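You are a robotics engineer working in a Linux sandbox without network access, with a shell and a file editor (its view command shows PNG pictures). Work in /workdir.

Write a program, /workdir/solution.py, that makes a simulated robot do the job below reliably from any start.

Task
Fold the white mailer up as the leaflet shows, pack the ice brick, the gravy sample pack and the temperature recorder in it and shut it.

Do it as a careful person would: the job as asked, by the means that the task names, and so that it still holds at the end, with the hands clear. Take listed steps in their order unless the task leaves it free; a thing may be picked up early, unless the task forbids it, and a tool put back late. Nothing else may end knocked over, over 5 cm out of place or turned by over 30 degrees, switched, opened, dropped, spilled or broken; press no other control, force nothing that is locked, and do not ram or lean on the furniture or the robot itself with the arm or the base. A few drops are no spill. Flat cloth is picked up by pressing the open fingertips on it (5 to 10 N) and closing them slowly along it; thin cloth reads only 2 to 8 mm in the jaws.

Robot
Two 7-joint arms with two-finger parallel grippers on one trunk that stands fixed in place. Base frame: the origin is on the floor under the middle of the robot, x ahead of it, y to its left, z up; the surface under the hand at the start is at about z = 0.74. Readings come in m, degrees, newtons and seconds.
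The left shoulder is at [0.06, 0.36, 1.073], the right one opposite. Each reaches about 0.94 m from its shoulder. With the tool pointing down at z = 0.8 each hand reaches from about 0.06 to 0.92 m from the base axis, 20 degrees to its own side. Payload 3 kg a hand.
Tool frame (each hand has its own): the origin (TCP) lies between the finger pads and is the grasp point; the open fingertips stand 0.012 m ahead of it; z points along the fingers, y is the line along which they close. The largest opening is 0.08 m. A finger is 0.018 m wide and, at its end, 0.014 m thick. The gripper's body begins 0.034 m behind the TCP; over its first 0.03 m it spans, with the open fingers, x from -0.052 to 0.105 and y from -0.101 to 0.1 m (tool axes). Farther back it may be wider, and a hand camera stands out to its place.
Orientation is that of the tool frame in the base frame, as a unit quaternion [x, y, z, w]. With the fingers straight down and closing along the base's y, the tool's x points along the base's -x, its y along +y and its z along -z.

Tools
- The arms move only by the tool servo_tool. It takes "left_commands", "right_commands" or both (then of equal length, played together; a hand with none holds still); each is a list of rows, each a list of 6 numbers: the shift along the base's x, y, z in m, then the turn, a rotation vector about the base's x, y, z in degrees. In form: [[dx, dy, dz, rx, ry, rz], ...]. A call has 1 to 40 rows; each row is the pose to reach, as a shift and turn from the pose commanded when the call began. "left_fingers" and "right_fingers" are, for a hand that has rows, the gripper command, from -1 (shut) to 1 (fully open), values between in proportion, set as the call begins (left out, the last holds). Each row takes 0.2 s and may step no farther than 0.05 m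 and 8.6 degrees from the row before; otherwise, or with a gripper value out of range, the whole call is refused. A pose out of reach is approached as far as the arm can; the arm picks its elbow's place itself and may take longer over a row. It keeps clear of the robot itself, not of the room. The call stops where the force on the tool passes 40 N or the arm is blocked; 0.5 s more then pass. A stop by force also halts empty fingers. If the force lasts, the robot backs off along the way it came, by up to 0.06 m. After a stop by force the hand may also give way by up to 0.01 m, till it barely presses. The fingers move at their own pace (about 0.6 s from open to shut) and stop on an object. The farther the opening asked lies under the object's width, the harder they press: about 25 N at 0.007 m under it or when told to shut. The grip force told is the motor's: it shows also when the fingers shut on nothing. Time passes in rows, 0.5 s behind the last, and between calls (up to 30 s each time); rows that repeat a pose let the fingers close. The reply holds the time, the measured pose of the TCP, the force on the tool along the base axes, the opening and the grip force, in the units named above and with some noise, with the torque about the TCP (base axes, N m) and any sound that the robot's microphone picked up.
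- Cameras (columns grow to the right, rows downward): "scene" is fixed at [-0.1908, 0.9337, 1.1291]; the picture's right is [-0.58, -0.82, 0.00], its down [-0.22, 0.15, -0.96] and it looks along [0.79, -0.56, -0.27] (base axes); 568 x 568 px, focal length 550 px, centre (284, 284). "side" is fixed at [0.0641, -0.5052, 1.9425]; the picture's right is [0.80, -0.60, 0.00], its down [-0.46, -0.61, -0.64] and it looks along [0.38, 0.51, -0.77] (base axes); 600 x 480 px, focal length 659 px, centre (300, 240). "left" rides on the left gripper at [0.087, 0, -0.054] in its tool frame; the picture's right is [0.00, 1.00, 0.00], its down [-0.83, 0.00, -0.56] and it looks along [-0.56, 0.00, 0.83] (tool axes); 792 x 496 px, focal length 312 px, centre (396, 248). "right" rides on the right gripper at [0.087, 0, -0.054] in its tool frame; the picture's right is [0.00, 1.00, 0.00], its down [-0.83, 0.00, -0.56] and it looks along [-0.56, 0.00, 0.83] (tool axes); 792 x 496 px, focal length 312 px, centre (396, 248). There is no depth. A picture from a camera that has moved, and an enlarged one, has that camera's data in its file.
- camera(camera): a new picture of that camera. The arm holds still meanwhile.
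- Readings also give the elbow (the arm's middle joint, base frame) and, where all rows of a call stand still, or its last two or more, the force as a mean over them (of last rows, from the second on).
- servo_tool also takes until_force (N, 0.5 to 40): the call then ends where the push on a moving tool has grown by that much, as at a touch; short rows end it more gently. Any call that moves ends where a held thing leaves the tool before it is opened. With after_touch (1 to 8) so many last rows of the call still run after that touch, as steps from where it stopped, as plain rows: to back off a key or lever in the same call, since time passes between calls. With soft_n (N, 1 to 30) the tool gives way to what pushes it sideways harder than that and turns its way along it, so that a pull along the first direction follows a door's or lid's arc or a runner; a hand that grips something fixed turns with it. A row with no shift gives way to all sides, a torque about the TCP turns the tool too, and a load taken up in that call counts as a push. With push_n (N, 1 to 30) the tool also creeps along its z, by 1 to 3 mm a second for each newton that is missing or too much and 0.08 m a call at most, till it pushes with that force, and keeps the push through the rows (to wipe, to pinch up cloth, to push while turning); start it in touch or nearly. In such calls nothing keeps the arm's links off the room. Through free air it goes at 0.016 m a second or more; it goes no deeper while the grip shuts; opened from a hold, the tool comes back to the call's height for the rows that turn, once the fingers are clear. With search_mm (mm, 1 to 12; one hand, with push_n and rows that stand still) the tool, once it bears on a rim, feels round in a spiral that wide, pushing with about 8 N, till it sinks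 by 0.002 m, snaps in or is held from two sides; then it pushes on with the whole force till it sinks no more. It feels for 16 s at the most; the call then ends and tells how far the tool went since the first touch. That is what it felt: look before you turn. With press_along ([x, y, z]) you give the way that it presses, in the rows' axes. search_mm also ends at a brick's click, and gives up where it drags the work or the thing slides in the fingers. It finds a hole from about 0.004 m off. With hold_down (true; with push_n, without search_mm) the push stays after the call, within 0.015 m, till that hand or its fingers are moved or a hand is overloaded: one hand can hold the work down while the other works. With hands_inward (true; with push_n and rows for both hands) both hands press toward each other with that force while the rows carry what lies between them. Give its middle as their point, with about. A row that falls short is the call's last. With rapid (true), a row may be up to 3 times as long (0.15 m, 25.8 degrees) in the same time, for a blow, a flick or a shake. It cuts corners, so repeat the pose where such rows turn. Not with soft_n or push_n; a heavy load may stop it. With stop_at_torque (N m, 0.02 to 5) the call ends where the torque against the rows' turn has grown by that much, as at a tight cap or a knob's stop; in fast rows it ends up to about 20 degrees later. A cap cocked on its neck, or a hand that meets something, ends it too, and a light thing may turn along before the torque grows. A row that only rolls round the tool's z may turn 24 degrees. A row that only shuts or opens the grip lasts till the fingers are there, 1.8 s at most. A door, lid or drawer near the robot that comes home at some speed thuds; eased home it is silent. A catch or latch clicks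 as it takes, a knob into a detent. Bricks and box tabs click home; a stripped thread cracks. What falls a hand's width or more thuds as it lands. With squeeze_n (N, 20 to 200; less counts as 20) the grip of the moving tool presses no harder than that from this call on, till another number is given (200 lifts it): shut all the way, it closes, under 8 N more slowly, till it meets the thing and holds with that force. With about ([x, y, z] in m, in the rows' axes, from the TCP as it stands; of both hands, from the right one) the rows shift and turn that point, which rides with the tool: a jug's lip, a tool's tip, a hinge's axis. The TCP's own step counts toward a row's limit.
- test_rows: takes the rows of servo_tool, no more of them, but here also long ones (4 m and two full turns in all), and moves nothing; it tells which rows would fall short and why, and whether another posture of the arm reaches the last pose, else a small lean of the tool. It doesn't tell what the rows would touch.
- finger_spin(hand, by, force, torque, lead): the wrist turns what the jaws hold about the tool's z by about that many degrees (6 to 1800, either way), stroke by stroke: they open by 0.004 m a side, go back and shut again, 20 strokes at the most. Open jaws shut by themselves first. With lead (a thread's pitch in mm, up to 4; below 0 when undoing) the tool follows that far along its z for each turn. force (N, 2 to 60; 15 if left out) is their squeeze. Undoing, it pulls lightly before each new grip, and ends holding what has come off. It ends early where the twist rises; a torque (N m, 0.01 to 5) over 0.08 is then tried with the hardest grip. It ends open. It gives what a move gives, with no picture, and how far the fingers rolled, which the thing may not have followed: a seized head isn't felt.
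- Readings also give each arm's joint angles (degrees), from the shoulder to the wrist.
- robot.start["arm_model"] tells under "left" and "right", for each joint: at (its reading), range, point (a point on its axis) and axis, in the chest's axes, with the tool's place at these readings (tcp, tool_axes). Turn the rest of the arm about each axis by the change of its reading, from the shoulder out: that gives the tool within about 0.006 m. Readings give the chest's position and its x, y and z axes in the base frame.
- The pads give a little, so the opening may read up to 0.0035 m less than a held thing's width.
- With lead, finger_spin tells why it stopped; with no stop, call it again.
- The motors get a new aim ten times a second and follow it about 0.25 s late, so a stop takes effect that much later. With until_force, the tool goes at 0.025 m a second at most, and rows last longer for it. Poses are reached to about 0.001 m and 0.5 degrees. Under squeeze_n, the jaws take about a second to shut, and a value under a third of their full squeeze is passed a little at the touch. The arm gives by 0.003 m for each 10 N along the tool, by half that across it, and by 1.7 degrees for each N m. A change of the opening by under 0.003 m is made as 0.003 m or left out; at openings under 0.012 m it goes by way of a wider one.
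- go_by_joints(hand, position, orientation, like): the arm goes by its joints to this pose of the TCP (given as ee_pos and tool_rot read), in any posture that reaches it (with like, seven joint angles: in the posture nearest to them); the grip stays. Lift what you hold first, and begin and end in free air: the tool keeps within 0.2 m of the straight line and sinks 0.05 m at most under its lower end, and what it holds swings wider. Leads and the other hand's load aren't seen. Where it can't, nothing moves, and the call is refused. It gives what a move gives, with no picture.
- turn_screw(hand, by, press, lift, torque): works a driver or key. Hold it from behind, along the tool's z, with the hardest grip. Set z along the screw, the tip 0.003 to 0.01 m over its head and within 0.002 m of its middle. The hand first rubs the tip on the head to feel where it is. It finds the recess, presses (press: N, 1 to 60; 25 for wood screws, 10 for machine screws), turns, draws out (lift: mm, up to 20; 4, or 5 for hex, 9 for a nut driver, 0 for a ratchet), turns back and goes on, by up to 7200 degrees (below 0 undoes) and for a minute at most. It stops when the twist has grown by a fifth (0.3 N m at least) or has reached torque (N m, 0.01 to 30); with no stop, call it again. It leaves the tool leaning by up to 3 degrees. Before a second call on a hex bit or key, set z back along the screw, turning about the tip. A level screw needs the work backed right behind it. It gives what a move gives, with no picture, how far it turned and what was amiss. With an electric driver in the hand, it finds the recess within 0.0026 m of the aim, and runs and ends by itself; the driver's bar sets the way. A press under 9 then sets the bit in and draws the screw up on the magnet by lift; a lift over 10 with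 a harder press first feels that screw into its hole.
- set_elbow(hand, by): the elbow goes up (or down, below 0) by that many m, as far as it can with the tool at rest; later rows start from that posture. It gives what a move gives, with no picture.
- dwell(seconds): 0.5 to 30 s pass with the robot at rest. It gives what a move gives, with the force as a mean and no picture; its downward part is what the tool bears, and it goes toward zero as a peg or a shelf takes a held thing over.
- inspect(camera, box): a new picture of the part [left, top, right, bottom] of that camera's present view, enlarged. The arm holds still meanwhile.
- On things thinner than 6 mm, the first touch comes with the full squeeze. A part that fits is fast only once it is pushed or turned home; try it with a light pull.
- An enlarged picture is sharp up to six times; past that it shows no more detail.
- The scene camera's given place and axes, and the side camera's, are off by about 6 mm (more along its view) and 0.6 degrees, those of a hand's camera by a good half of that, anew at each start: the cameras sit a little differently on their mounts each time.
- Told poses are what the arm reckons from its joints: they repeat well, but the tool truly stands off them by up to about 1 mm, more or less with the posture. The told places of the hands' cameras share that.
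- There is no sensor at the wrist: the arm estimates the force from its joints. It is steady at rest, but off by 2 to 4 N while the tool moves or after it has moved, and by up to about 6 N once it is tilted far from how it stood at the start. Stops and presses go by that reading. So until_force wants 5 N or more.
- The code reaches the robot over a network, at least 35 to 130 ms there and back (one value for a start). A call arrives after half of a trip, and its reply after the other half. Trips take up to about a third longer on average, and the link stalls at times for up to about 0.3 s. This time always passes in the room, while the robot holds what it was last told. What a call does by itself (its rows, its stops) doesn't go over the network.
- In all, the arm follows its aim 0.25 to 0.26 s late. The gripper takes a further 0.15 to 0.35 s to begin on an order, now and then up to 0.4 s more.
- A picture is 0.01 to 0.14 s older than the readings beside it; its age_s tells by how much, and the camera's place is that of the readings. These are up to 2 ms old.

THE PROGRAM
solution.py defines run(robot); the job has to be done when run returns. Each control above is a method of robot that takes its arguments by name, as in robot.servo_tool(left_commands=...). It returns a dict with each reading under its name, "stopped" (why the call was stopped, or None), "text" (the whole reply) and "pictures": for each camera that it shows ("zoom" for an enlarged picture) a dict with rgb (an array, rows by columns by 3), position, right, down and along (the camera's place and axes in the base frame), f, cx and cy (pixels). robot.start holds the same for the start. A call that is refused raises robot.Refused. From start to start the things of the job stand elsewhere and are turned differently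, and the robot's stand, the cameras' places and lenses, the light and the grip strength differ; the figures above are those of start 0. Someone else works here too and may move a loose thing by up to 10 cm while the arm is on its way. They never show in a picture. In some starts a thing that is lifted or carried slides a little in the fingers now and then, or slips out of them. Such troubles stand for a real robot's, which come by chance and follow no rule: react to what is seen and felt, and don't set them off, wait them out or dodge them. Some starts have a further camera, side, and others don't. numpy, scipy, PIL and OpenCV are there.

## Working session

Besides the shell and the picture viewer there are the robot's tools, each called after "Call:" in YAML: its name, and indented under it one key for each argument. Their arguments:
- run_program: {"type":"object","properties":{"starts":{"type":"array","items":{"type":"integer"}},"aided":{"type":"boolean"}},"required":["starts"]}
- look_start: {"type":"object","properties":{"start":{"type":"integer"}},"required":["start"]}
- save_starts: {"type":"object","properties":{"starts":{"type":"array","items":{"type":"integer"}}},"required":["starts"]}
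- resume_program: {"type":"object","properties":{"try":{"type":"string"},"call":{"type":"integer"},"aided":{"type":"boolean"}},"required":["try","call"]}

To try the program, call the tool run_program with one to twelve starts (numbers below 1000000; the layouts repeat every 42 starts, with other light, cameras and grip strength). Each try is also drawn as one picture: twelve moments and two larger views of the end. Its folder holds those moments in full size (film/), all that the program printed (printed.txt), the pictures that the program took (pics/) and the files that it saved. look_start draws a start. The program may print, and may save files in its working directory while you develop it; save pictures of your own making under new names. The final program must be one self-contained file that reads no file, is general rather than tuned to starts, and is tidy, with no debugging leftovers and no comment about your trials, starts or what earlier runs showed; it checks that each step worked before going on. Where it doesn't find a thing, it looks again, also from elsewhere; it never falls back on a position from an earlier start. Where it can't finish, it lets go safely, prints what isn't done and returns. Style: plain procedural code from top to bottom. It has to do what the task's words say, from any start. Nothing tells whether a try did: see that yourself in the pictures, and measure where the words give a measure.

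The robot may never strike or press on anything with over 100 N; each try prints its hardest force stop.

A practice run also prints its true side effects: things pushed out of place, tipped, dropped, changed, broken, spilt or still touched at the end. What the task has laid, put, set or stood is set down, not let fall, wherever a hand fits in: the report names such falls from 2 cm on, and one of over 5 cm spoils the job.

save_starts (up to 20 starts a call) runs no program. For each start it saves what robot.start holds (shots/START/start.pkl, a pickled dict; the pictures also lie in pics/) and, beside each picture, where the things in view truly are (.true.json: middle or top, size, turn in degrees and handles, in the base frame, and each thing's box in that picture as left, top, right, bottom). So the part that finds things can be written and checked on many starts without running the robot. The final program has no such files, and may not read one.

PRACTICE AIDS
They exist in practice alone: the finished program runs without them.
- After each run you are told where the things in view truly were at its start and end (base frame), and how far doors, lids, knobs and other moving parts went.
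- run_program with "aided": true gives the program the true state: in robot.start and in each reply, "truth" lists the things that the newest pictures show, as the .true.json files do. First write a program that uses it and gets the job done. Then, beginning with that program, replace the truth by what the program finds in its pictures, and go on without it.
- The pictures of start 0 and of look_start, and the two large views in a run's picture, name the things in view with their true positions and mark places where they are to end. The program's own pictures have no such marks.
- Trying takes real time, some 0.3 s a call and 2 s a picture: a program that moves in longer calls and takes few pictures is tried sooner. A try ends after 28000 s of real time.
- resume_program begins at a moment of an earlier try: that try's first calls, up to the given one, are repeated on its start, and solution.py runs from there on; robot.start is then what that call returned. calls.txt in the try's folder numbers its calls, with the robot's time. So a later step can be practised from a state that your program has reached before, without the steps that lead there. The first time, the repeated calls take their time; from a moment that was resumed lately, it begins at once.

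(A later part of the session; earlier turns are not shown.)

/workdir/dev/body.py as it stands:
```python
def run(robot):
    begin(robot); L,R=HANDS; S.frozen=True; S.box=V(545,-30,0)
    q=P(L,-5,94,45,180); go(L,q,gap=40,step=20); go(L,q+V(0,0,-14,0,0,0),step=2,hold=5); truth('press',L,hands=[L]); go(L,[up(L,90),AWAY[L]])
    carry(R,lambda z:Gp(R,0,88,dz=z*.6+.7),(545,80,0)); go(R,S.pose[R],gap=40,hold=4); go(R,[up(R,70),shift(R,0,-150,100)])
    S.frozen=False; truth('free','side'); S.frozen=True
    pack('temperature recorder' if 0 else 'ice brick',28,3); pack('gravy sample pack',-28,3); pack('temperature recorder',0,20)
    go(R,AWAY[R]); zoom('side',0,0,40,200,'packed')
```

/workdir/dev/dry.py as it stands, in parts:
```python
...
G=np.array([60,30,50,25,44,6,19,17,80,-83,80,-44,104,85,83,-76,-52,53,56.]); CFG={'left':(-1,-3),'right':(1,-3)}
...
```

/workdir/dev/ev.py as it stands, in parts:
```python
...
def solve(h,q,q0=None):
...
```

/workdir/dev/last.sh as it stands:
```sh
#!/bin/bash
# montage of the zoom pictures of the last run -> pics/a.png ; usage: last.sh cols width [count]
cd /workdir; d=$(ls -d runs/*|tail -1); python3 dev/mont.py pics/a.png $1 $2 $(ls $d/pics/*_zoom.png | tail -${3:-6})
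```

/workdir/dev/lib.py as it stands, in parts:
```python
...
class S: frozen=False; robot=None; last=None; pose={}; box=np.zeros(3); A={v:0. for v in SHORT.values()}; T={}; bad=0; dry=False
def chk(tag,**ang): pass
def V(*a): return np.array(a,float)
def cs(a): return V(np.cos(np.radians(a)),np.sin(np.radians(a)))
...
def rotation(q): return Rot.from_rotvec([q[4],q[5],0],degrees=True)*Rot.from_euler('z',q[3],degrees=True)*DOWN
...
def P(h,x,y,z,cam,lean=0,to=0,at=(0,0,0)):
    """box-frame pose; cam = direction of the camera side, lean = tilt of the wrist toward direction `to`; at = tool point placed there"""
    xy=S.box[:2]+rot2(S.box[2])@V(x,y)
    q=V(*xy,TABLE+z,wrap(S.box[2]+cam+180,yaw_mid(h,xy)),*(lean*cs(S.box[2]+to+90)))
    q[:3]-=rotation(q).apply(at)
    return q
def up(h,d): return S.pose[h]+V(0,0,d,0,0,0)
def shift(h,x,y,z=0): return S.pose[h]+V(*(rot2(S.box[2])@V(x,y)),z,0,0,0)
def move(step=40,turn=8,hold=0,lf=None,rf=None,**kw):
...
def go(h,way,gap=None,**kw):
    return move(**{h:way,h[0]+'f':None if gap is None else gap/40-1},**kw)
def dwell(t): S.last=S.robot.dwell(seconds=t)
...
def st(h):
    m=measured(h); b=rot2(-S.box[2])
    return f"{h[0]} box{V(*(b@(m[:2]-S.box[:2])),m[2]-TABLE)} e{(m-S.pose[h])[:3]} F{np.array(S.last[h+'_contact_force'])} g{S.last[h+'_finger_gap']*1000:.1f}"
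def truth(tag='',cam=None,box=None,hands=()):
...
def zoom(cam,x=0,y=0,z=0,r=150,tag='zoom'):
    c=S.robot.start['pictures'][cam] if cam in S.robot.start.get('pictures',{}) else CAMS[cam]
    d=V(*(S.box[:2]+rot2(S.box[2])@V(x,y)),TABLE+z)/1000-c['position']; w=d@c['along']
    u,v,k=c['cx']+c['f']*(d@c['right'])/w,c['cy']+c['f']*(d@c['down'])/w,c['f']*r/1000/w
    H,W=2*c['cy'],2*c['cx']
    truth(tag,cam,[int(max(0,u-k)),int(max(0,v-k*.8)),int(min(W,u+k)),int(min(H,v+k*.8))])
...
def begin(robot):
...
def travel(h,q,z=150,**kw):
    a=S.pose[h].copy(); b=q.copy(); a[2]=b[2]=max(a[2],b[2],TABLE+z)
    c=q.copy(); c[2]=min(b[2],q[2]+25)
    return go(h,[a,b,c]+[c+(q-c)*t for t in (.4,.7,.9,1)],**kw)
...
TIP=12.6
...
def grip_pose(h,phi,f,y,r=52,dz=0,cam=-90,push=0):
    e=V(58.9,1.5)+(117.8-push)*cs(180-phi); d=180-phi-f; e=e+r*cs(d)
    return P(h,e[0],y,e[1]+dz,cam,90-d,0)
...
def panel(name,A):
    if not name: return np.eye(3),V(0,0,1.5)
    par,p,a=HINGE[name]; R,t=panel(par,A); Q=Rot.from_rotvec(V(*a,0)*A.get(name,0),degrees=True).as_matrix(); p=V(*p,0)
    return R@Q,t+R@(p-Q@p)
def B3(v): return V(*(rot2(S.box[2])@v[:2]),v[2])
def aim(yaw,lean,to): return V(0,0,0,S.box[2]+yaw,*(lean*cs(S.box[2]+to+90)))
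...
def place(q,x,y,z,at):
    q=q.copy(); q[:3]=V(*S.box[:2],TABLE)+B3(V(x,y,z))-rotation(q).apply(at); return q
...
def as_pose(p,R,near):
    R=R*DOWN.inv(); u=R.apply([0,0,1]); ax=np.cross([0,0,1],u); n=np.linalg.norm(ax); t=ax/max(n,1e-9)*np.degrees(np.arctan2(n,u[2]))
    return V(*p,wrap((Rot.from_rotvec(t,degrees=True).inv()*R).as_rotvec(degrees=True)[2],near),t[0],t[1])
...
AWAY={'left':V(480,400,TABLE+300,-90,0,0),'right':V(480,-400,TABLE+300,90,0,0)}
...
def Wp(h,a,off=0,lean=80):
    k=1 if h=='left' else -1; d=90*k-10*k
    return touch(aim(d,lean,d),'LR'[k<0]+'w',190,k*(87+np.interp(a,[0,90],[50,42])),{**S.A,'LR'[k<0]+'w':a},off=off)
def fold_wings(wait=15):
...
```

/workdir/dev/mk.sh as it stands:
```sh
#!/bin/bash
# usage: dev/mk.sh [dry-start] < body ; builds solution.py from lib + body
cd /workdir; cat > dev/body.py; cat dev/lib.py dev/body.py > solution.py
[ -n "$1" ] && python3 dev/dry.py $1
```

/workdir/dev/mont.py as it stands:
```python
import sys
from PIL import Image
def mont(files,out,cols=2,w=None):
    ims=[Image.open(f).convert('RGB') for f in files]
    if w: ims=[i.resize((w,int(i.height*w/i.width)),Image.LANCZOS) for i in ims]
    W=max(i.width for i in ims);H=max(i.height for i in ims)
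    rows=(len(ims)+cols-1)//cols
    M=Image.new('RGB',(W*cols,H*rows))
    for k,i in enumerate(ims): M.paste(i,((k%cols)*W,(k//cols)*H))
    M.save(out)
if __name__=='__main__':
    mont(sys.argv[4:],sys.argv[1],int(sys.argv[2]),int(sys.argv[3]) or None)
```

```bash
cd /workdir && d=$(ls -d runs/*|tail -1); echo $d; cat $d/log.txt; tail -2 $d/calls.txt; dev/last.sh 1 700 1
```

```text
runs/066_start3
[begin]  M(546,-30,2) th0 tilt0 RFe=90 Lt=80 Ri=92 Rt=88 Ro=90 F=88 Li=99 Lo=90 LFe=90 LBe=90 RBe=90
[press]  d(1,-1,2) th0 tilt0 Li=91 Lo=90 LFe=90 Lt=89 LBe=90 RFe=90 Ri=92 Rt=88 Ro=90 F=88 B=89 l box[-3.8 92.9 38.1] e[ 1.2 -1.1  7.1] F[-2.7  0.8 15.7] g39.8
[free]  M(547,79,1) th0 tilt0 Rt=88 RFe=90 Ro=90 Ri=92 F=89 B=89 Lt=88 LFe=90
[lift]  d(0,0,1) th0 tilt0 Rt=88 Ro=90 Ri=92 Lt=88 LFe=90 Lo=90 Li=91 F=89 r box[-127.3 -343.2  130.7] e[0.7 0.8 0.1] F[ 0.3  1.3 -0.2] g51.5
weight [1.2 2.1 0.1]
[in]  d(0,0,1) th0 tilt0 Li=91 B=89 F=89 Lo=90 Lt=88 LFe=90 Ri=92 Rt=88 r box[ 0.2 28.1 39.3] e[0.7 0.1 0.3] F[ 0.3 -0.1 -0.6] g51.5
[back]  d(4,0,1) th-1 tilt0 B=89 Li=91 F=89 Lo=90 Lt=88 LFe=90 Ri=92 Rt=88 r box[ 6.2 27.5 39.5] e[ 0.7 -0.5  0.5] F[-0.8  0.3  0.5] g51.5
[out]  d(4,0,1) th-1 tilt0 Lt=88 F=89 Li=91 B=89 Lo=90 LFe=90 Rt=88 Ri=92
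ice brick [ 7. 26.] 11.0 0.0
[lift]  d(4,0,1) th-1 tilt0 Rt=88 Ro=90 Ri=92 B=89 Lt=88 LFe=90 Lo=90 Li=91 r box[ 125.9 -298.6  131.1] e[ 0.9 -0.6  0.5] F[-1.7  1.5 -0.1] g51.5
weight [-2.6 -0.3 -2. ]
[in]  d(4,0,1) th-1 tilt0 Ri=92 B=89 F=89 Ro=90 Rt=88 Li=91 Lo=90 Lt=88 LFe=90 r box[  3.9 -28.3  39.6] e[ 0.9 -0.3  0.6] F[-0.5  1.7 -0.8] g51.5
[out]  d(4,0,1) th-1 tilt0 Rt=88 F=89 Ri=92 Ro=90 RFe=90 B=89 Lt=88 Li=91 LFe=90
gravy sample pack [  5. -29.] 11.0 180.0
[lift]  d(4,0,1) th-1 tilt0 Rt=88 Ro=90 Ri=92 B=89 F=89 Lt=88 LFe=90 Lo=90 r box[  15.8 -276.3  130.4] e[ 0.8 -0.3  0.8] F[-1.6  1.5 -1.2] g35.4
weight [-1.4  0.8 -2.8]
[in]  d(4,0,1) th-1 tilt0 B=89 F=89 Ri=92 Li=91 Ro=90 Rt=88 Lo=90 Lt=88 LFe=90 r box[ 3.8 -0.2 41.2] e[ 0.8 -0.2  0.6] F[ 1.3  1.6 -0.5] g35.4
[out]  d(4,0,1) th-1 tilt0 F=89 Rt=88 Lt=88 B=89 Ri=92 Li=91 Ro=90 RFe=90
temperature recorder [ 6. -1.] 28.0 0.0
[packed]  d(4,0,1) th-1 tilt0 Lt=88 LFe=90 Lo=90 Li=91 F=89 B=89
245 539.2 s servo_tool
246 539.3 s inspect
```

View /workdir/pics/a.png

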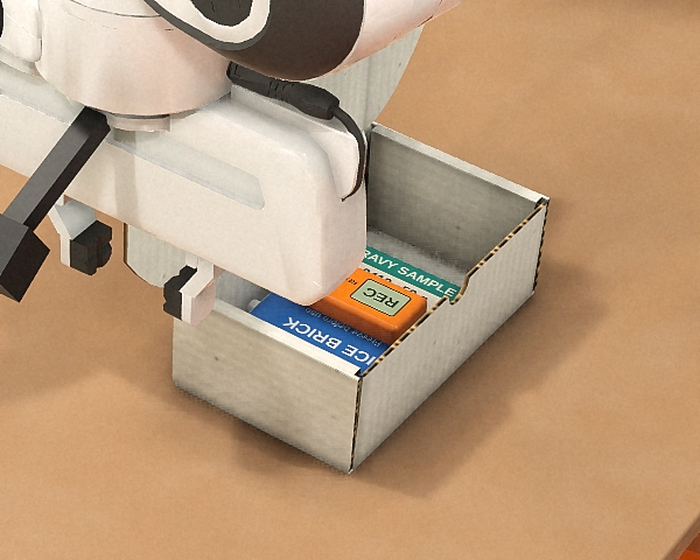

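```bash
cd /workdir && dev/mk.sh <<'EOF'
def run(robot):
    begin(robot); L,R=HANDS; S.frozen=True; S.box=V(551,79,-1); S.A.update(F=89,B=89.4,Lo=90,Lt=90,Li=90,Ro=90,Rt=90,Ri=90,LFe=90,LBe=90,RFe=90,RBe=90)
    fold_wings()
    move(left=[shift(L,0,40,60),V(420,480,TABLE+200,-90,0,0)],right=[shift(R,0,-40,60),AWAY[R]]); zoom('side',0,0,80,200,'end'); zoom('scene',0,0,80,200,'end')
EOF
```

```text
(no output)
```

Call:
resume_program:
  try: "066_start3"
  call: 246
  aided: true

```text
start 3: the program ran to its end; ended at 595 s after 21 calls; force stops 1, the hardest at 48 N; side effects: none; picture: runs/067_start3/film.png
truly, at the start (base frame, m): white mailer middle [0.541, 0.143, 0.741], turned -26.0 degrees; ice brick middle [0.419, -0.265, 0.748], turned 35.0 degrees; white mailer inside top [0.543, 0.146, 0.743], turned -26.0 degrees; gravy sample pack middle [0.68, -0.27, 0.748], turned -150.0 degrees; temperature recorder middle [0.562, -0.197, 0.748], turned 64.0 degrees; white mailer right back ear middle [0.691, 0.173, 0.741], turned to 0.0 degrees (shut 90.0, open 0.0); white mailer back wall middle [0.582, 0.227, 0.741], turned to -0.0 degrees (shut 90.0, open 0.0); white mailer right lid wing middle [0.723, 0.261, 0.741], turned to 0.0 degrees (shut 90.0, open 0.0); white mailer right outer wall middle [0.661, 0.085, 0.741], turned to -0.0 degrees (shut 90.0, open 0.0); white mailer lid middle [0.622, 0.31, 0.741], turned to -0.0 degrees (shut 90.0, open 0.0); white mailer right wall top middle [0.695, 0.069, 0.741], turned to 0.0 degrees (shut 90.0, open 0.0); white mailer right inner wall middle [0.729, 0.052, 0.741], turned to 0.0 degrees (shut 90.0, open 0.0); white mailer right front ear middle [0.61, 0.007, 0.741], turned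 to -0.0 degrees (shut 90.0, open 0.0); white mailer left back ear middle [0.472, 0.279, 0.741], turned to 0.0 degrees (shut 90.0, open 0.0); white mailer front wall middle [0.501, 0.059, 0.741], turned to 0.0 degrees (shut 90.0, open 0.0); white mailer tuck flap middle [0.66, 0.389, 0.741], turned to -0.0 degrees (shut 90.0, open 0.0)
truly, at the end (base frame, m): white mailer middle [0.439, 0.098, 0.741], turned -73.0 degrees; ice brick middle [0.433, 0.123, 0.751], turned 19.0 degrees; white mailer inside top [0.443, 0.099, 0.743], turned -73.0 degrees; gravy sample pack middle [0.449, 0.07, 0.751], turned -162.0 degrees; temperature recorder middle [0.441, 0.097, 0.768], turned 19.0 degrees; white mailer left lid wing middle [0.49, 0.209, 0.869], turned to -80.7 degrees (shut 90.0, open 0.0); white mailer left wall top middle [0.411, 0.189, 0.811], turned to 88.3 degrees (shut 90.0, open 0.0); white mailer left outer wall middle [0.41, 0.192, 0.776], turned to 89.6 degrees (shut 90.0, open 0.0); white mailer left inner wall middle [0.412, 0.185, 0.777], turned to 91.1 degrees (shut 90.0, open 0.0); white mailer left front ear middle [0.38, 0.179, 0.775], turned to 89.5 degrees (shut 90.0, open 0.0); white mailer lid middle [0.493, 0.115, 0.868], turned to 1.4 degrees (shut 90.0, open 0.0); white mailer back wall middle [0.495, 0.116, 0.776], turned to 90.8 degrees (shut 90.0, open 0.0); white mailer front wall middle [0.383, 0.08, 0.776], turned to 89.4 degrees (shut 90.0, open 0.0); white mailer right lid wing middle [0.527, 0.007, 0.868], turned to 0.2 degrees (shut 90.0, open 0.0)
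truly, parts that move: white mailer right back ear turns from 90 (shut) to 0 (open) degrees: 0 at the start, 0 to 89.5 on the way, 89.5 at the end; white mailer back wall turns from 90 (shut) to 0 (open) degrees: -0 at the start, -0 to 90.8 on the way, 90.8 at the end; white mailer right lid wing turns from 90 (shut) to 0 (open) degrees: 0 at the start, -2.1 to 2.3 on the way, 0.2 at the end; white mailer right outer wall turns from 90 (shut) to 0 (open) degrees: -0 at the start, -0 to 89.6 on the way, 89.6 at the end; white mailer lid turns from 90 (shut) to 0 (open) degrees: -0 at the start, -0 to 3 on the way, 1.4 at the end; white mailer right wall top turns from 90 (shut) to 0 (open) degrees: 0 at the start, 0 to 87.6 on the way, 87.4 at the end; white mailer right inner wall turns from 90 (shut) to 0 (open) degrees: 0 at the start, 0 to 92 on the way, 92 at the end; white mailer right front ear turns from 90 (shut) to 0 (open) degrees: -0 at the start, -0 to 89.5 on the way, 89.5 at the end
```

```bash
cd /workdir && d=$(ls -d runs/*|tail -1); echo $d; cat $d/log.txt; tail -2 $d/calls.txt; dev/last.sh 3 450 6
```

```text
runs/067_start3
[begin]  M(551,79,1) th-1 tilt0 Lt=88 LFe=90 Lo=90 Li=91 LBe=90 F=89 B=89
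[swing]  d(-27,-16,1) th14 tilt0 Lw=2 Lt=88 lid=2 LBe=90 Rt=88 Lo=90 Li=91 RBe=90 Ro=90
[swing]  d(-61,21,1) th2 tilt0 Rw=2 Rt=88 RBe=90 Ro=90 Ri=92 Lt=88 lid=2 LBe=90 Lo=90 RFe=90
  stopped: stopped in row 13 (right hand): the force on the tool passed its limit at 4 of 15 l box[ 40.9 111.  130. ] e[-0.1 40.6  0.2] F[-3.  -1.7 -1.4] g43.7 r box[  45.  -112.3  129.7] e[  2.5 -41.9  -0.1] F[-0.7  0.2  1.1] g43.7
[in]  d(-69,-2,1) th0 tilt0 LBe=90 RBe=90 Lt=88 Rt=88 Lo=90 Li=91 Ro=90 Ri=92
[shut]  d(-101,20,1) th16 tilt0 Rw=-2 Lw=-135 RBe=90 B=91 Rt=88 Ro=90 Ri=92 LBe=90 RFe=90
l box[ 55.8  72.4 128.7] e[ 1.7  1.9 -1.1] F[-2.9 -0.1 -0.2] g15.6 r box[ 54.9 -72.3 129.3] e[ 0.6 -1.8 -0.5] F[-1.2 -0.5  0.6] g15.9
[wings]  d(-112,17,1) th17 tilt0 Lw=-81 Rt=87 RBe=90 Ro=90 Ri=92 B=91 LBe=90 RFe=90
[end]  d(-112,17,1) th17 tilt0 Lw=-81 Lt=88 LBe=90 Lo=90 Li=91 LFe=90 B=91 F=89
[end]  d(-112,17,1) th17 tilt0 Lw=-81 Lt=88 LBe=90 Lo=90 Li=91 LFe=90 B=91 F=89
266 594.5 s inspect
267 594.6 s inspect
```

View /workdir/pics/a.png

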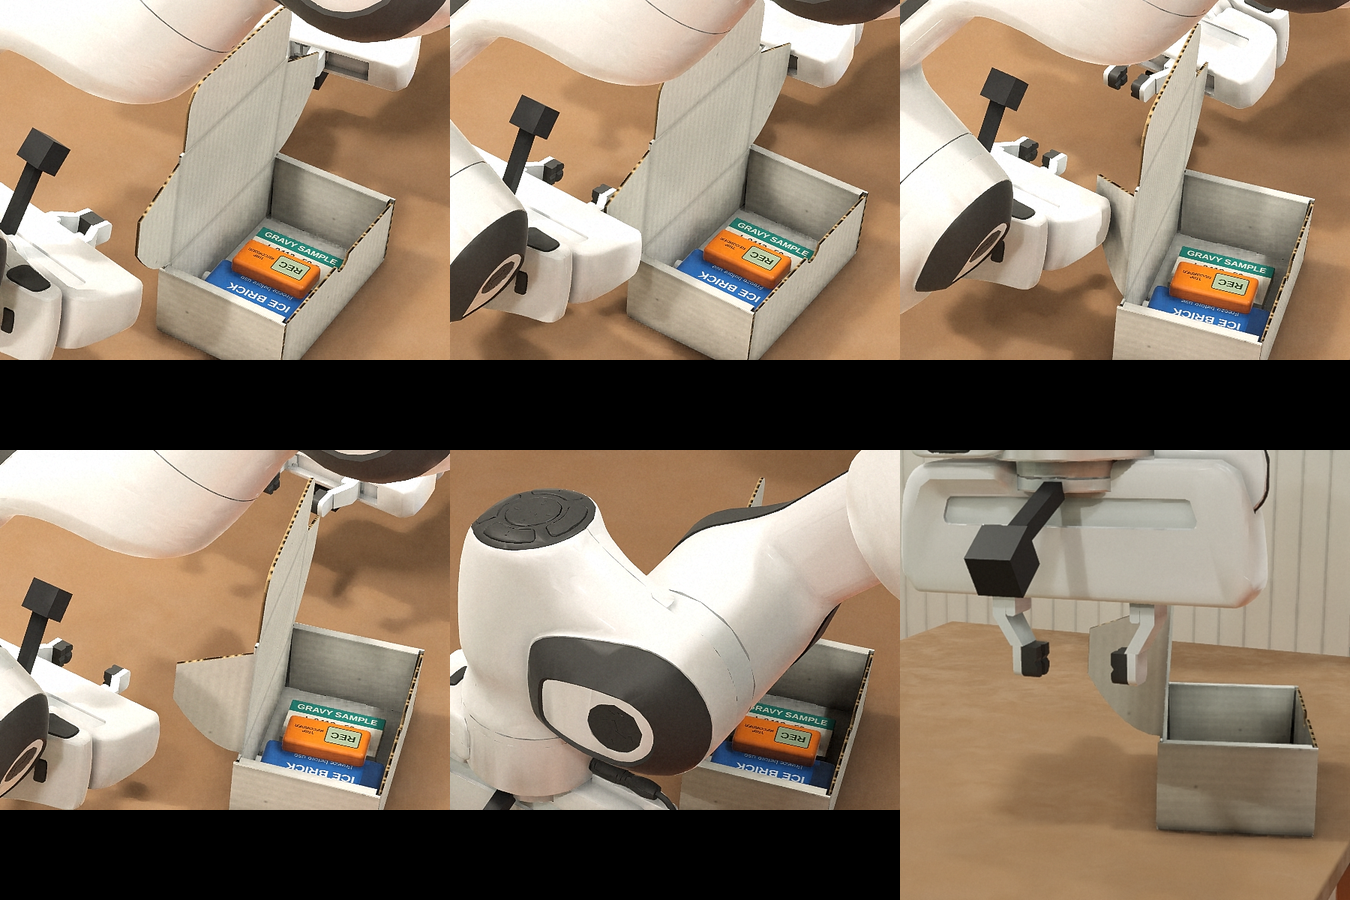

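```bash
cd /workdir && python3 - <<'EOF'
s=open('/workdir/dev/lib.py').read()
s=s[:s.index('def Wp(')]
s+='''def hold_front(h,y):
    k=1 if h=='left' else -1; G=lambda r: grip_pose(h,0,89,y*k,r,cam=90*k)
    travel(h,G(100),gap=30,z=150); go(h,G(56),step=12); go(h,S.pose[h],gap=0,hold=5); truth('hold',hands=[h])
def let_go(h):
    k=1 if h=='left' else -1; go(h,S.pose[h],gap=30,hold=4); go(h,[up(h,45),shift(h,-70,0,70),shift(h,-70,k*170,110)],step=25)
def fold_wing(h,wait=15,g=44,z=135,tight=16):
    k=1 if h=='left' else -1; n='LR'[k<0]+'w'
    xl=58.9+(z-1.5)/np.tan(np.radians(S.A['B']))+1.5-(z-70)*np.sin(np.radians(S.A['lid']))
    J=lambda u,g,dx=0,dz=0: place(aim(90*k,82,90*k),xl+2-g/2+dx,k*u,z+dz,(0,0,TIP))
    def W(a): r=48+a/90*8; c,s=cs(a); return J(87+r*c+1.5*s,g,g+12-r*s)
    go(h,[J(215,g,g+24,20),J(135,g,g+24)],gap=g,step=25); chk('w0')
    go(h,[W(a) for a in np.linspace(0,45,5)],step=8); zoom('side',0,0,80,200,'w45')
    go(h,[W(a) for a in np.linspace(45,90,5)]+[J(58,g)],step=8,hold=1); zoom('side',0,0,80,200,'in'); chk('j1',**{n:125})
    go(h,J(58,tight+3),gap=tight,step=4,hold=4); zoom('side',0,0,80,200,'shut'); print(st(h))
    dwell(wait); truth('held',h)
    go(h,J(58,g),gap=g,step=4,hold=4); go(h,J(190,g),step=15); S.A[n]=94; truth('wing',h)
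def fold_tuck(h='right',top=100,wait=5,r=46,y=68):
    k=1 if h=='left' else -1; q0=aim(90*k,90,90*k); R,t=panel('lid',S.A); o=V(*S.box[:2],TABLE)+B3(R@V(242.7,k*y,0)+t); l=S.A['B']+S.A['lid']
    def T(a,out=0):
        Q=Rot.from_rotvec(B3(V(0,-(l-90+a),0)),degrees=True); return as_pose(o+Q.apply([0,0,r])+B3(V(0,k*out,0)),Q*rotation(q0),q0[3])
    go(h,[T(0,150),T(0,50)],gap=40,step=30); go(h,T(0),step=12); go(h,T(0),gap=0,hold=5); zoom('side',0,0,120,200,'pinch'); chk('t0')
    go(h,[T(a) for a in np.linspace(0,top,15)],hold=2); chk('t1',tuck=top); zoom('side',0,0,120,200,'tuck'); dwell(wait)
    go(h,[T(a) for a in np.linspace(top,62,6)]); go(h,T(62),gap=40,hold=4); go(h,[T(62,60),T(30,130),T(0,150)],step=20); S.A['tuck']=58; zoom('side',0,0,120,200,'rest')
def close_lid(h='left',g=42,t_in=109):
    k=1 if h=='left' else -1; H=V(58.9,1.5)+69*cs(S.A['B'])
    def C(l,t,tilt):
        dl,dt=cs(90+l),cs(90+l+t); A=H+114.8*dl+1.5/cs(t/2)[0]*cs(l+t/2)
        a,e=np.linalg.solve(np.c_[dl,dt],g*cs(180+tilt)); p=A-a*dl
        return place(aim(90*k,tilt,180),p[0],0,p[1],(0,k*g/2,TIP)),115.8-a
    def D(l,s,tilt):
        p=H+s*cs(90+l)+1.5*cs(l); return place(aim(90*k,tilt,180),p[0],0,p[1],(0,k*g/2,TIP))
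    l0=S.A['B']+S.A['lid']-90; q=C(l0,t_in,0)[0]+V(*B3(V(2,0,0)),0,0,0)
    travel(h,q+V(0,0,75,0,0,0),gap=g,z=265); go(h,q,step=8,hold=1); chk('v',tuck=t_in); zoom('side',0,0,100,200,'V')
    for a,b in((l0,25),(25,50),(50,57),(57,63)):
        go(h,[C(l,t_in,.55*max(l,0))[0] for l in np.linspace(a,b,6)],step=10,hold=1); chk(b,lid=b); zoom('side',0,0,80,160,f'l{b}'); print(st(h))
    s=C(63,t_in,.55*63)[1]
    go(h,[D(63+x*6,s,.55*63*(1-x)) for x in np.linspace(0,1,6)],step=10,hold=1); zoom('side',0,0,80,160,'upright')
    go(h,[D(l,s,0) for l in np.linspace(69,90,7)],step=8,hold=2); truth('90',h,hands=[h])
    go(h,D(94,s,0),step=2,hold=3); zoom('side',0,0,80,160,'pressed'); print(st(h)); dwell(15)
    go(h,[up(h,10),up(h,60)],step=8); truth('off',h); dwell(20); truth('later',h)
'''
open('/workdir/dev/lib.py','w').write(s)
EOF
dev/mk.sh 3 <<'EOF'
def run(robot):
    begin(robot); L,R=HANDS; S.frozen=True; S.box=V(551,79,-1); S.A.update(F=89,B=89.4,Lo=90,Lt=90,Li=90,Ro=90,Rt=90,Ri=90,LFe=90,LBe=90,RFe=90,RBe=90)
    if S.dry: move(**AWAY)
    hold_front(L,70)
    fold_tuck(R)
    fold_wing(R)
    let_go(L); go(R,[shift(R,-60,-40,40),P(R,-110,-150,170,-90)]); hold_front(R,40)
    fold_wing(L)
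    let_go(R); go(R,AWAY[R]); go(L,up(L,100))
    close_lid(L)
    go(L,[up(L,60),AWAY[L]]); zoom('scene',0,0,40,120,'end')
EOF
```

```text
  chk t0 right tip1/tuck:-2 fin1/tuck:2 tip-1/tuck:-1 fin-1/tuck:2
  chk t1 right tip1/tuck:-1 fin1/tuck:2 tip-1/tuck:-2 fin-1/tuck:2 body2/Rw:-2 aux/Rw:1
  chk j1 right tip1/lid:2 tip-1/Rw:-1
  chk j1 left tip-1/lid:2 tip1/Lw:-1
  chk v left tip1/lid:-5 tip1/tuck:-5
  chk 25 left tip1/lid:-4 fin1/lid:-2 tip1/tuck:-4 fin1/tuck:-2
  chk 50 left tip1/lid:-6 fin1/lid:-6 tip1/tuck:1 fin1/tuck:-6
  chk 57 left tip1/lid:-7 fin1/lid:-7 tip1/tuck:3 fin1/tuck:-7
  chk 63 left tip1/lid:-7 fin1/lid:-6 fin1/tuck:-6
!! hold_front(L,70) {'left j6': (18, 'row 3 [ 17.  21.   7. 141. -10.  18. -58.]')}
!! let_go(L); go(R,[shift(R,-60,-40,40),P(R,-110,-150 {'left j6': (18, 'row 0 [ 17.  21.   7. 141. -10.  18. -58.]')}
!! close_lid(L) {'left j6': (1, 'row 3 [ 83.  27. -47. 139.  16.  -1. 116.]')}
dry done 44 calls
```

```bash
cd /workdir && sed -i 's/place(aim(90\*k,tilt,180)/place(aim(-90*k,tilt,180)/g; s/def fold_tuck(h=.right.,top=100,wait=5,r=46,y=68)/def fold_tuck(h="right",top=96,wait=8,r=47,y=68)/' dev/lib.py && dev/mk.sh 3 <<'EOF'
def run(robot):
    begin(robot); L,R=HANDS; S.frozen=True; S.box=V(551,79,-1); S.A.update(F=89,B=89.4,Lo=90,Lt=90,Li=90,Ro=90,Rt=90,Ri=90,LFe=90,LBe=90,RFe=90,RBe=90)
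    if S.dry: move(**AWAY)
    hold_front(L,70)
    fold_tuck(R)
    fold_wing(R)
    let_go(L); go(R,[shift(R,-60,-40,40),P(R,-110,-150,170,-90)]); hold_front(R,40)
    fold_wing(L)
    go(L,[shift(L,0,60,60),V(400,520,TABLE+250,-90,0,0)]); let_go(R)
    close_lid(R)
    go(R,[up(R,60),AWAY[R]]); zoom('side',0,0,40,120,'end')
EOF
```

```text
  chk t0 right tip1/tuck:-2 fin1/tuck:2 tip-1/tuck:-1 fin-1/tuck:2
  chk t1 right tip1/tuck:-1 fin1/tuck:2 tip-1/tuck:-2 fin-1/tuck:2 aux/Rw:1
  chk j1 right tip1/lid:2 tip-1/Rw:-1
  chk j1 left tip-1/lid:2 tip1/Lw:-1
  chk v right tip-1/lid:2 tip1/tuck:0 tip-1/tuck:2
  chk 25 right tip-1/lid:-0 tip1/tuck:0 tip-1/tuck:3
  chk 50 right tip-1/lid:0 tip1/tuck:1
  chk 57 right tip-1/lid:1 tip1/tuck:2
  chk 63 right tip-1/lid:-0 tip1/tuck:2
!! hold_front(L,70) {'left j6': (18, 'row 3 [ 17.  21.   7. 141. -10.  18. -58.]')}
!! let_go(L); go(R,[shift(R,-60,-40,40),P(R,-110,-150 {'left j6': (18, 'row 0 [ 17.  21.   7. 141. -10.  18. -58.]')}
!! close_lid(R) {'right j6': (14, 'row 0 [ 73.  33. -30. 120. -51.  14.  10.]')}
dry done 43 calls
```

Call:
resume_program:
  try: "066_start3"
  call: 246
  aided: true

```text
start 3: the program ran to its end; ended at 738 s after 73 calls; force stops 0; side effects: none; picture: runs/068_start3/film.png
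truly, at the start (base frame, m): white mailer middle [0.541, 0.143, 0.741], turned -26.0 degrees; ice brick middle [0.419, -0.265, 0.748], turned 35.0 degrees; white mailer inside top [0.543, 0.146, 0.743], turned -26.0 degrees; gravy sample pack middle [0.68, -0.27, 0.748], turned -150.0 degrees; temperature recorder middle [0.562, -0.197, 0.748], turned 64.0 degrees; white mailer right back ear middle [0.691, 0.173, 0.741], turned to 0.0 degrees (shut 90.0, open 0.0); white mailer back wall middle [0.582, 0.227, 0.741], turned to -0.0 degrees (shut 90.0, open 0.0); white mailer right lid wing middle [0.723, 0.261, 0.741], turned to 0.0 degrees (shut 90.0, open 0.0); white mailer right outer wall middle [0.661, 0.085, 0.741], turned to -0.0 degrees (shut 90.0, open 0.0); white mailer lid middle [0.622, 0.31, 0.741], turned to -0.0 degrees (shut 90.0, open 0.0); white mailer right wall top middle [0.695, 0.069, 0.741], turned to 0.0 degrees (shut 90.0, open 0.0); white mailer right inner wall middle [0.729, 0.052, 0.741], turned to 0.0 degrees (shut 90.0, open 0.0); white mailer right front ear middle [0.61, 0.007, 0.741], turned to -0.0 degrees (shut 90.0, open 0.0); white mailer left back ear middle [0.472, 0.279, 0.741], turned to 0.0 degrees (shut 90.0, open 0.0); white mailer front wall middle [0.501, 0.059, 0.741], turned to 0.0 degrees (shut 90.0, open 0.0); white mailer tuck flap middle [0.66, 0.389, 0.741], turned to -0.0 degrees (shut 90.0, open 0.0)
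truly, at the end (base frame, m): white mailer middle [0.579, 0.077, 0.741], turned -91.0 degrees; ice brick middle [0.581, 0.104, 0.751], turned -2.0 degrees; white mailer inside top [0.583, 0.077, 0.743], turned -91.0 degrees; gravy sample pack middle [0.58, 0.047, 0.751], turned -178.0 degrees; temperature recorder middle [0.58, 0.076, 0.768], turned -1.0 degrees; white mailer left wall top middle [0.58, 0.172, 0.811], turned to 88.0 degrees (shut 90.0, open 0.0); white mailer left lid wing middle [0.575, 0.163, 0.82], turned to 92.0 degrees (shut 90.0, open 0.0); white mailer left outer wall middle [0.58, 0.175, 0.776], turned to 89.6 degrees (shut 90.0, open 0.0); white mailer left inner wall middle [0.58, 0.168, 0.777], turned to 91.4 degrees (shut 90.0, open 0.0)
truly, parts that move: white mailer right back ear turns from 90 (shut) to 0 (open) degrees: 0 at the start, 0 to 89.5 on the way, 89.5 at the end; white mailer back wall turns from 90 (shut) to 0 (open) degrees: -0 at the start, -0 to 91.1 on the way, 91 at the end; white mailer right lid wing turns from 90 (shut) to 0 (open) degrees: 0 at the start, -1.1 to 155.1 on the way, 92.7 at the end; white mailer right outer wall turns from 90 (shut) to 0 (open) degrees: -0 at the start, -0 to 89.6 on the way, 89.6 at the end; white mailer lid turns from 90 (shut) to 0 (open) degrees: -0 at the start, -1.5 to 89.3 on the way, 62.9 at the end; white mailer right wall top turns from 90 (shut) to 0 (open) degrees: 0 at the start, 0 to 87.5 on the way, 86.4 at the end; white mailer right inner wall turns from 90 (shut) to 0 (open) degrees: 0 at the start, 0 to 93 on the way, 93 at the end; white mailer right front ear turns from 90 (shut) to 0 (open) degrees: -0 at the start, -0 to 89.5 on the way, 89.5 at the end
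```

```bash
cd /workdir && d=$(ls -d runs/*|tail -1); echo $d; cat $d/log.txt | sed -E 's/ (Lt|Rt|Lo|Ro|Li|Ri|LFe|RFe|LBe|RBe)=[0-9]+//g'; tail -2 $d/calls.txt; python3 dev/mont.py pics/a.png 4 380 $(ls $d/pics/*_zoom.png | tail -8)
```

```text
runs/068_start3
[begin]  M(551,79,1) th-1 tilt0 F=89 B=89
[hold]  d(-1,-0,2) th-1 tilt0 F=89 B=89 l box[-60.3  70.5  57.4] e[-0.5  0.5 -0.1] F[-0.9 -0.1  0.1] g2.8
[pinch]  d(-1,-0,1) th-1 tilt0 F=89 B=90
[tuck]  d(-0,1,1) th0 tilt0 tuck=79 F=89 B=89
[rest]  d(-1,-0,2) th-1 tilt0 F=89 B=89
[w45]  d(-1,-0,3) th-1 tilt1 Rw=33 F=90 B=91
[in]  d(0,0,2) th0 tilt0 Rw=128 F=90 tuck=46
[shut]  d(-0,1,2) th0 tilt0 Rw=155 F=89 tuck=45
r box[ 53.9 -71.9 136.5] e[ 0.2 -1.4 -0.3] F[ 0.  -0.3  0.4] g15.4
[held]  d(-0,1,2) th0 tilt0 Rw=155 F=89 tuck=45 B=90
[wing]  d(-1,-0,2) th-1 tilt0 F=89 Rw=93 B=90
[hold]  d(0,-1,1) th-1 tilt0 F=90 B=89 Rw=93 r box[-60.3 -40.4  57.2] e[-0.4 -0.4 -0.3] F[-0.4  0.7 -0.4] g2.8
[w45]  d(0,-2,3) th-1 tilt1 Lw=32 F=90 Rw=93 B=91
[in]  d(0,-2,2) th-2 tilt0 Lw=130 F=90 tuck=37
[shut]  d(0,-2,2) th-1 tilt0 Lw=155 F=90 tuck=37
l box[ 55.3  70.9 137. ] e[-0.2  0.4  0.2] F[-3.3 -1.9 -0.2] g16.1
[held]  d(0,-2,2) th-1 tilt0 Lw=155 F=90 tuck=37
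[wing]  d(0,-1,2) th-1 tilt0 F=90 Lw=92 Rw=93 B=90
[V]  d(0,-1,1) th-1 tilt0 tuck=57 Lw=92 Rw=93 B=90 F=90
[l25]  d(0,-1,1) th-1 tilt0 tuck=53 lid=19 Lw=92 Rw=93 F=90 B=91
r box[ -2.5   0.4 172.9] e[0.5 0.3 8.8] F[-3.4 -4.  15.6] g45.1
[l50]  d(24,-3,1) th-1 tilt0 tuck=22 lid=57 F=90 Lw=92 Rw=93
r box[-31.5  -0.3 130.2] e[-0.  -0.3  0.8] F[-0.9  0.3  2.3] g43.5
[l57]  d(25,-3,1) th-1 tilt0 tuck=20 lid=63 F=90 Lw=92 Rw=93
r box[-36.5  -0.3 119.3] e[ 0.  -0.3  1. ] F[-1.6  1.3  4.1] g43.0
[l63]  d(27,-3,1) th-1 tilt0 tuck=17 lid=67 F=90 Lw=92 Rw=93
r box[-39.8  -0.7 109. ] e[-0.  -0.7  0.5] F[0.2 2.  0.4] g42.6
  stopped: stopped in row 5 (right hand): the held thing left the tool; the commanded  of 7 l box[-158.5  438.4  250.3] e[0.2 0.1 0.3] F[-0.5 -2.1 -1.4] g44.2 r box[-39.6  -0.8 113.7] e[-0.6 -0.8 -0.6] F[0.9 1.7 2.6] g32.9
[upright]  d(31,-2,1) th-1 tilt0 tuck=-23 lid=73 F=90 Lw=92 Rw=93
[90]  d(31,-1,1) th-1 tilt0 tuck=-31 F=90 lid=88 Lw=92 Rw=93 B=91 r box[-45.3   0.1  85.2] e[-0.2  0.1  0.6] F[3.  1.2 2.3] g42.8
[pressed]  d(31,-1,1) th-1 tilt0 tuck=-31 F=90 lid=89 Lw=92 Rw=93 B=91
r box[-44.5   0.2  84.7] e[0.5 0.2 5.9] F[-1.3 -1.5 12.6] g42.3
[off]  d(28,-2,1) th-1 tilt0 tuck=-4 lid=63 F=90 Lw=92 Rw=93 B=91
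[later]  d(28,-2,1) th-1 tilt0 tuck=-4 lid=63 F=90 Lw=92 Rw=93 B=91
[end]  d(28,-2,1) th-1 tilt0 Lw=92
318 737.8 s servo_tool
319 737.8 s inspect
```

View /workdir/pics/a.png

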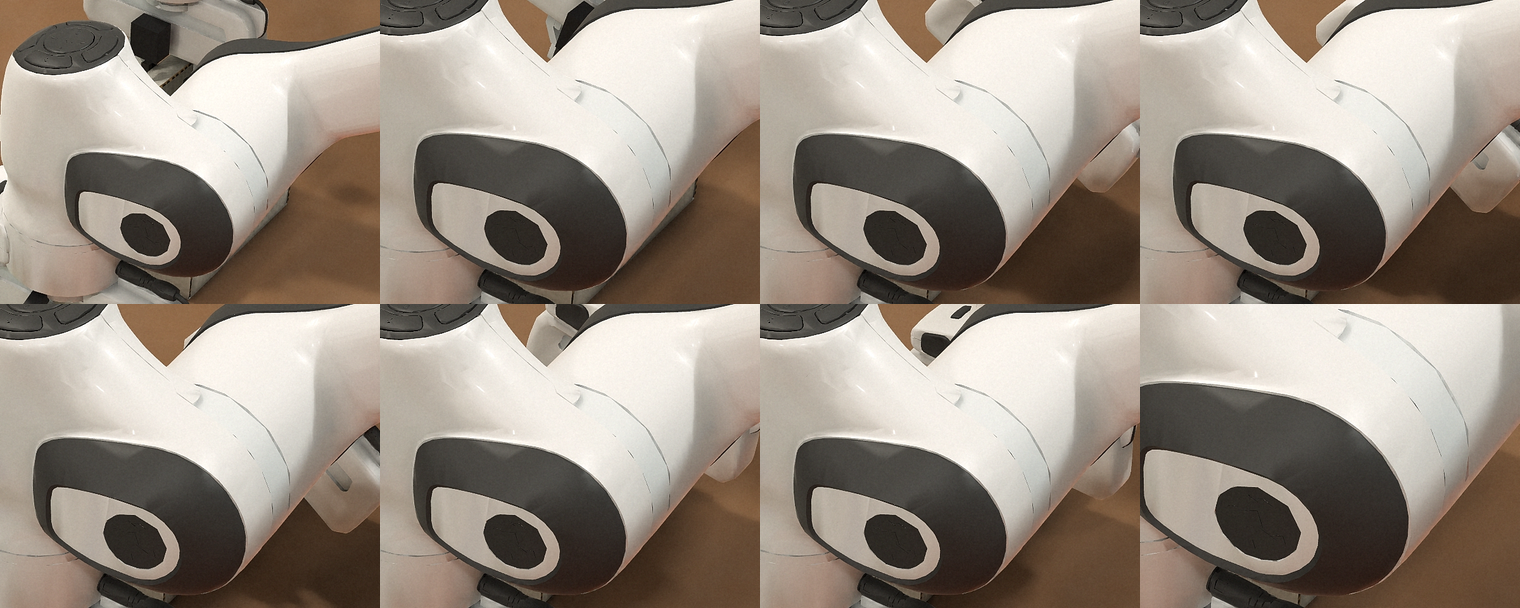

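```bash
cd /workdir && d=runs/068_start3; ls $d/pics | grep -c zoom.png; python3 dev/mont.py pics/a.png 3 450 $(ls $d/pics/*_zoom.png | tail -17 | head -9 | sed -n '1p;2p;3p;4p;7p;8p'); sed -n '247,320p' $d/calls.txt | tr '\n' ';' | sed 's/servo_tool/s/g; s/ s / /g'
```

```text
18
247 539.4 camera;248 539.4 camera;249 543.6 s;250 545.0 s;251 546.9 s;252 554.2 s;253 555.8 s;254 558.9 s;255 559.0 inspect;256 562.9 s;257 563.0 inspect;258 571.6 dwell;259 573.3 s;260 575.5 s;261 578.2 s;262 578.3 inspect;263 580.4 s;264 583.0 s;265 583.1 inspect;266 586.4 s;267 586.5 inspect;268 589.4 s;269 589.4 inspect;270 605.0 dwell;271 605.0 camera;272 607.2 s;273 609.6 s;274 609.6 camera;275 611.4 s;276 614.4 s;277 620.5 s;278 623.9 s;279 625.2 s;280 628.2 s;281 634.5 s;282 637.1 s;283 637.2 inspect;284 640.5 s;285 640.6 inspect;286 642.8 s;287 642.8 inspect;288 658.4 dwell;289 658.4 camera;290 660.6 s;291 663.0 s;292 663.0 camera;293 669.2 s;294 671.1 s;295 674.1 s;296 677.7 s;297 680.4 s;298 680.5 inspect;299 683.3 s;300 683.4 inspect;301 685.5 s;302 685.6 inspect;303 687.6 s;304 687.6 inspect;305 689.6 s;306 689.7 inspect;307 691.1 s;308 691.1 inspect;309 693.7 s;310 693.8 camera;311 695.5 s;312 695.6 inspect;313 711.1 dwell;314 713.5 s;315 713.6 camera;316 734.1 dwell;317 734.2 camera;318 737.8 s;319 737.8 inspect;
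```

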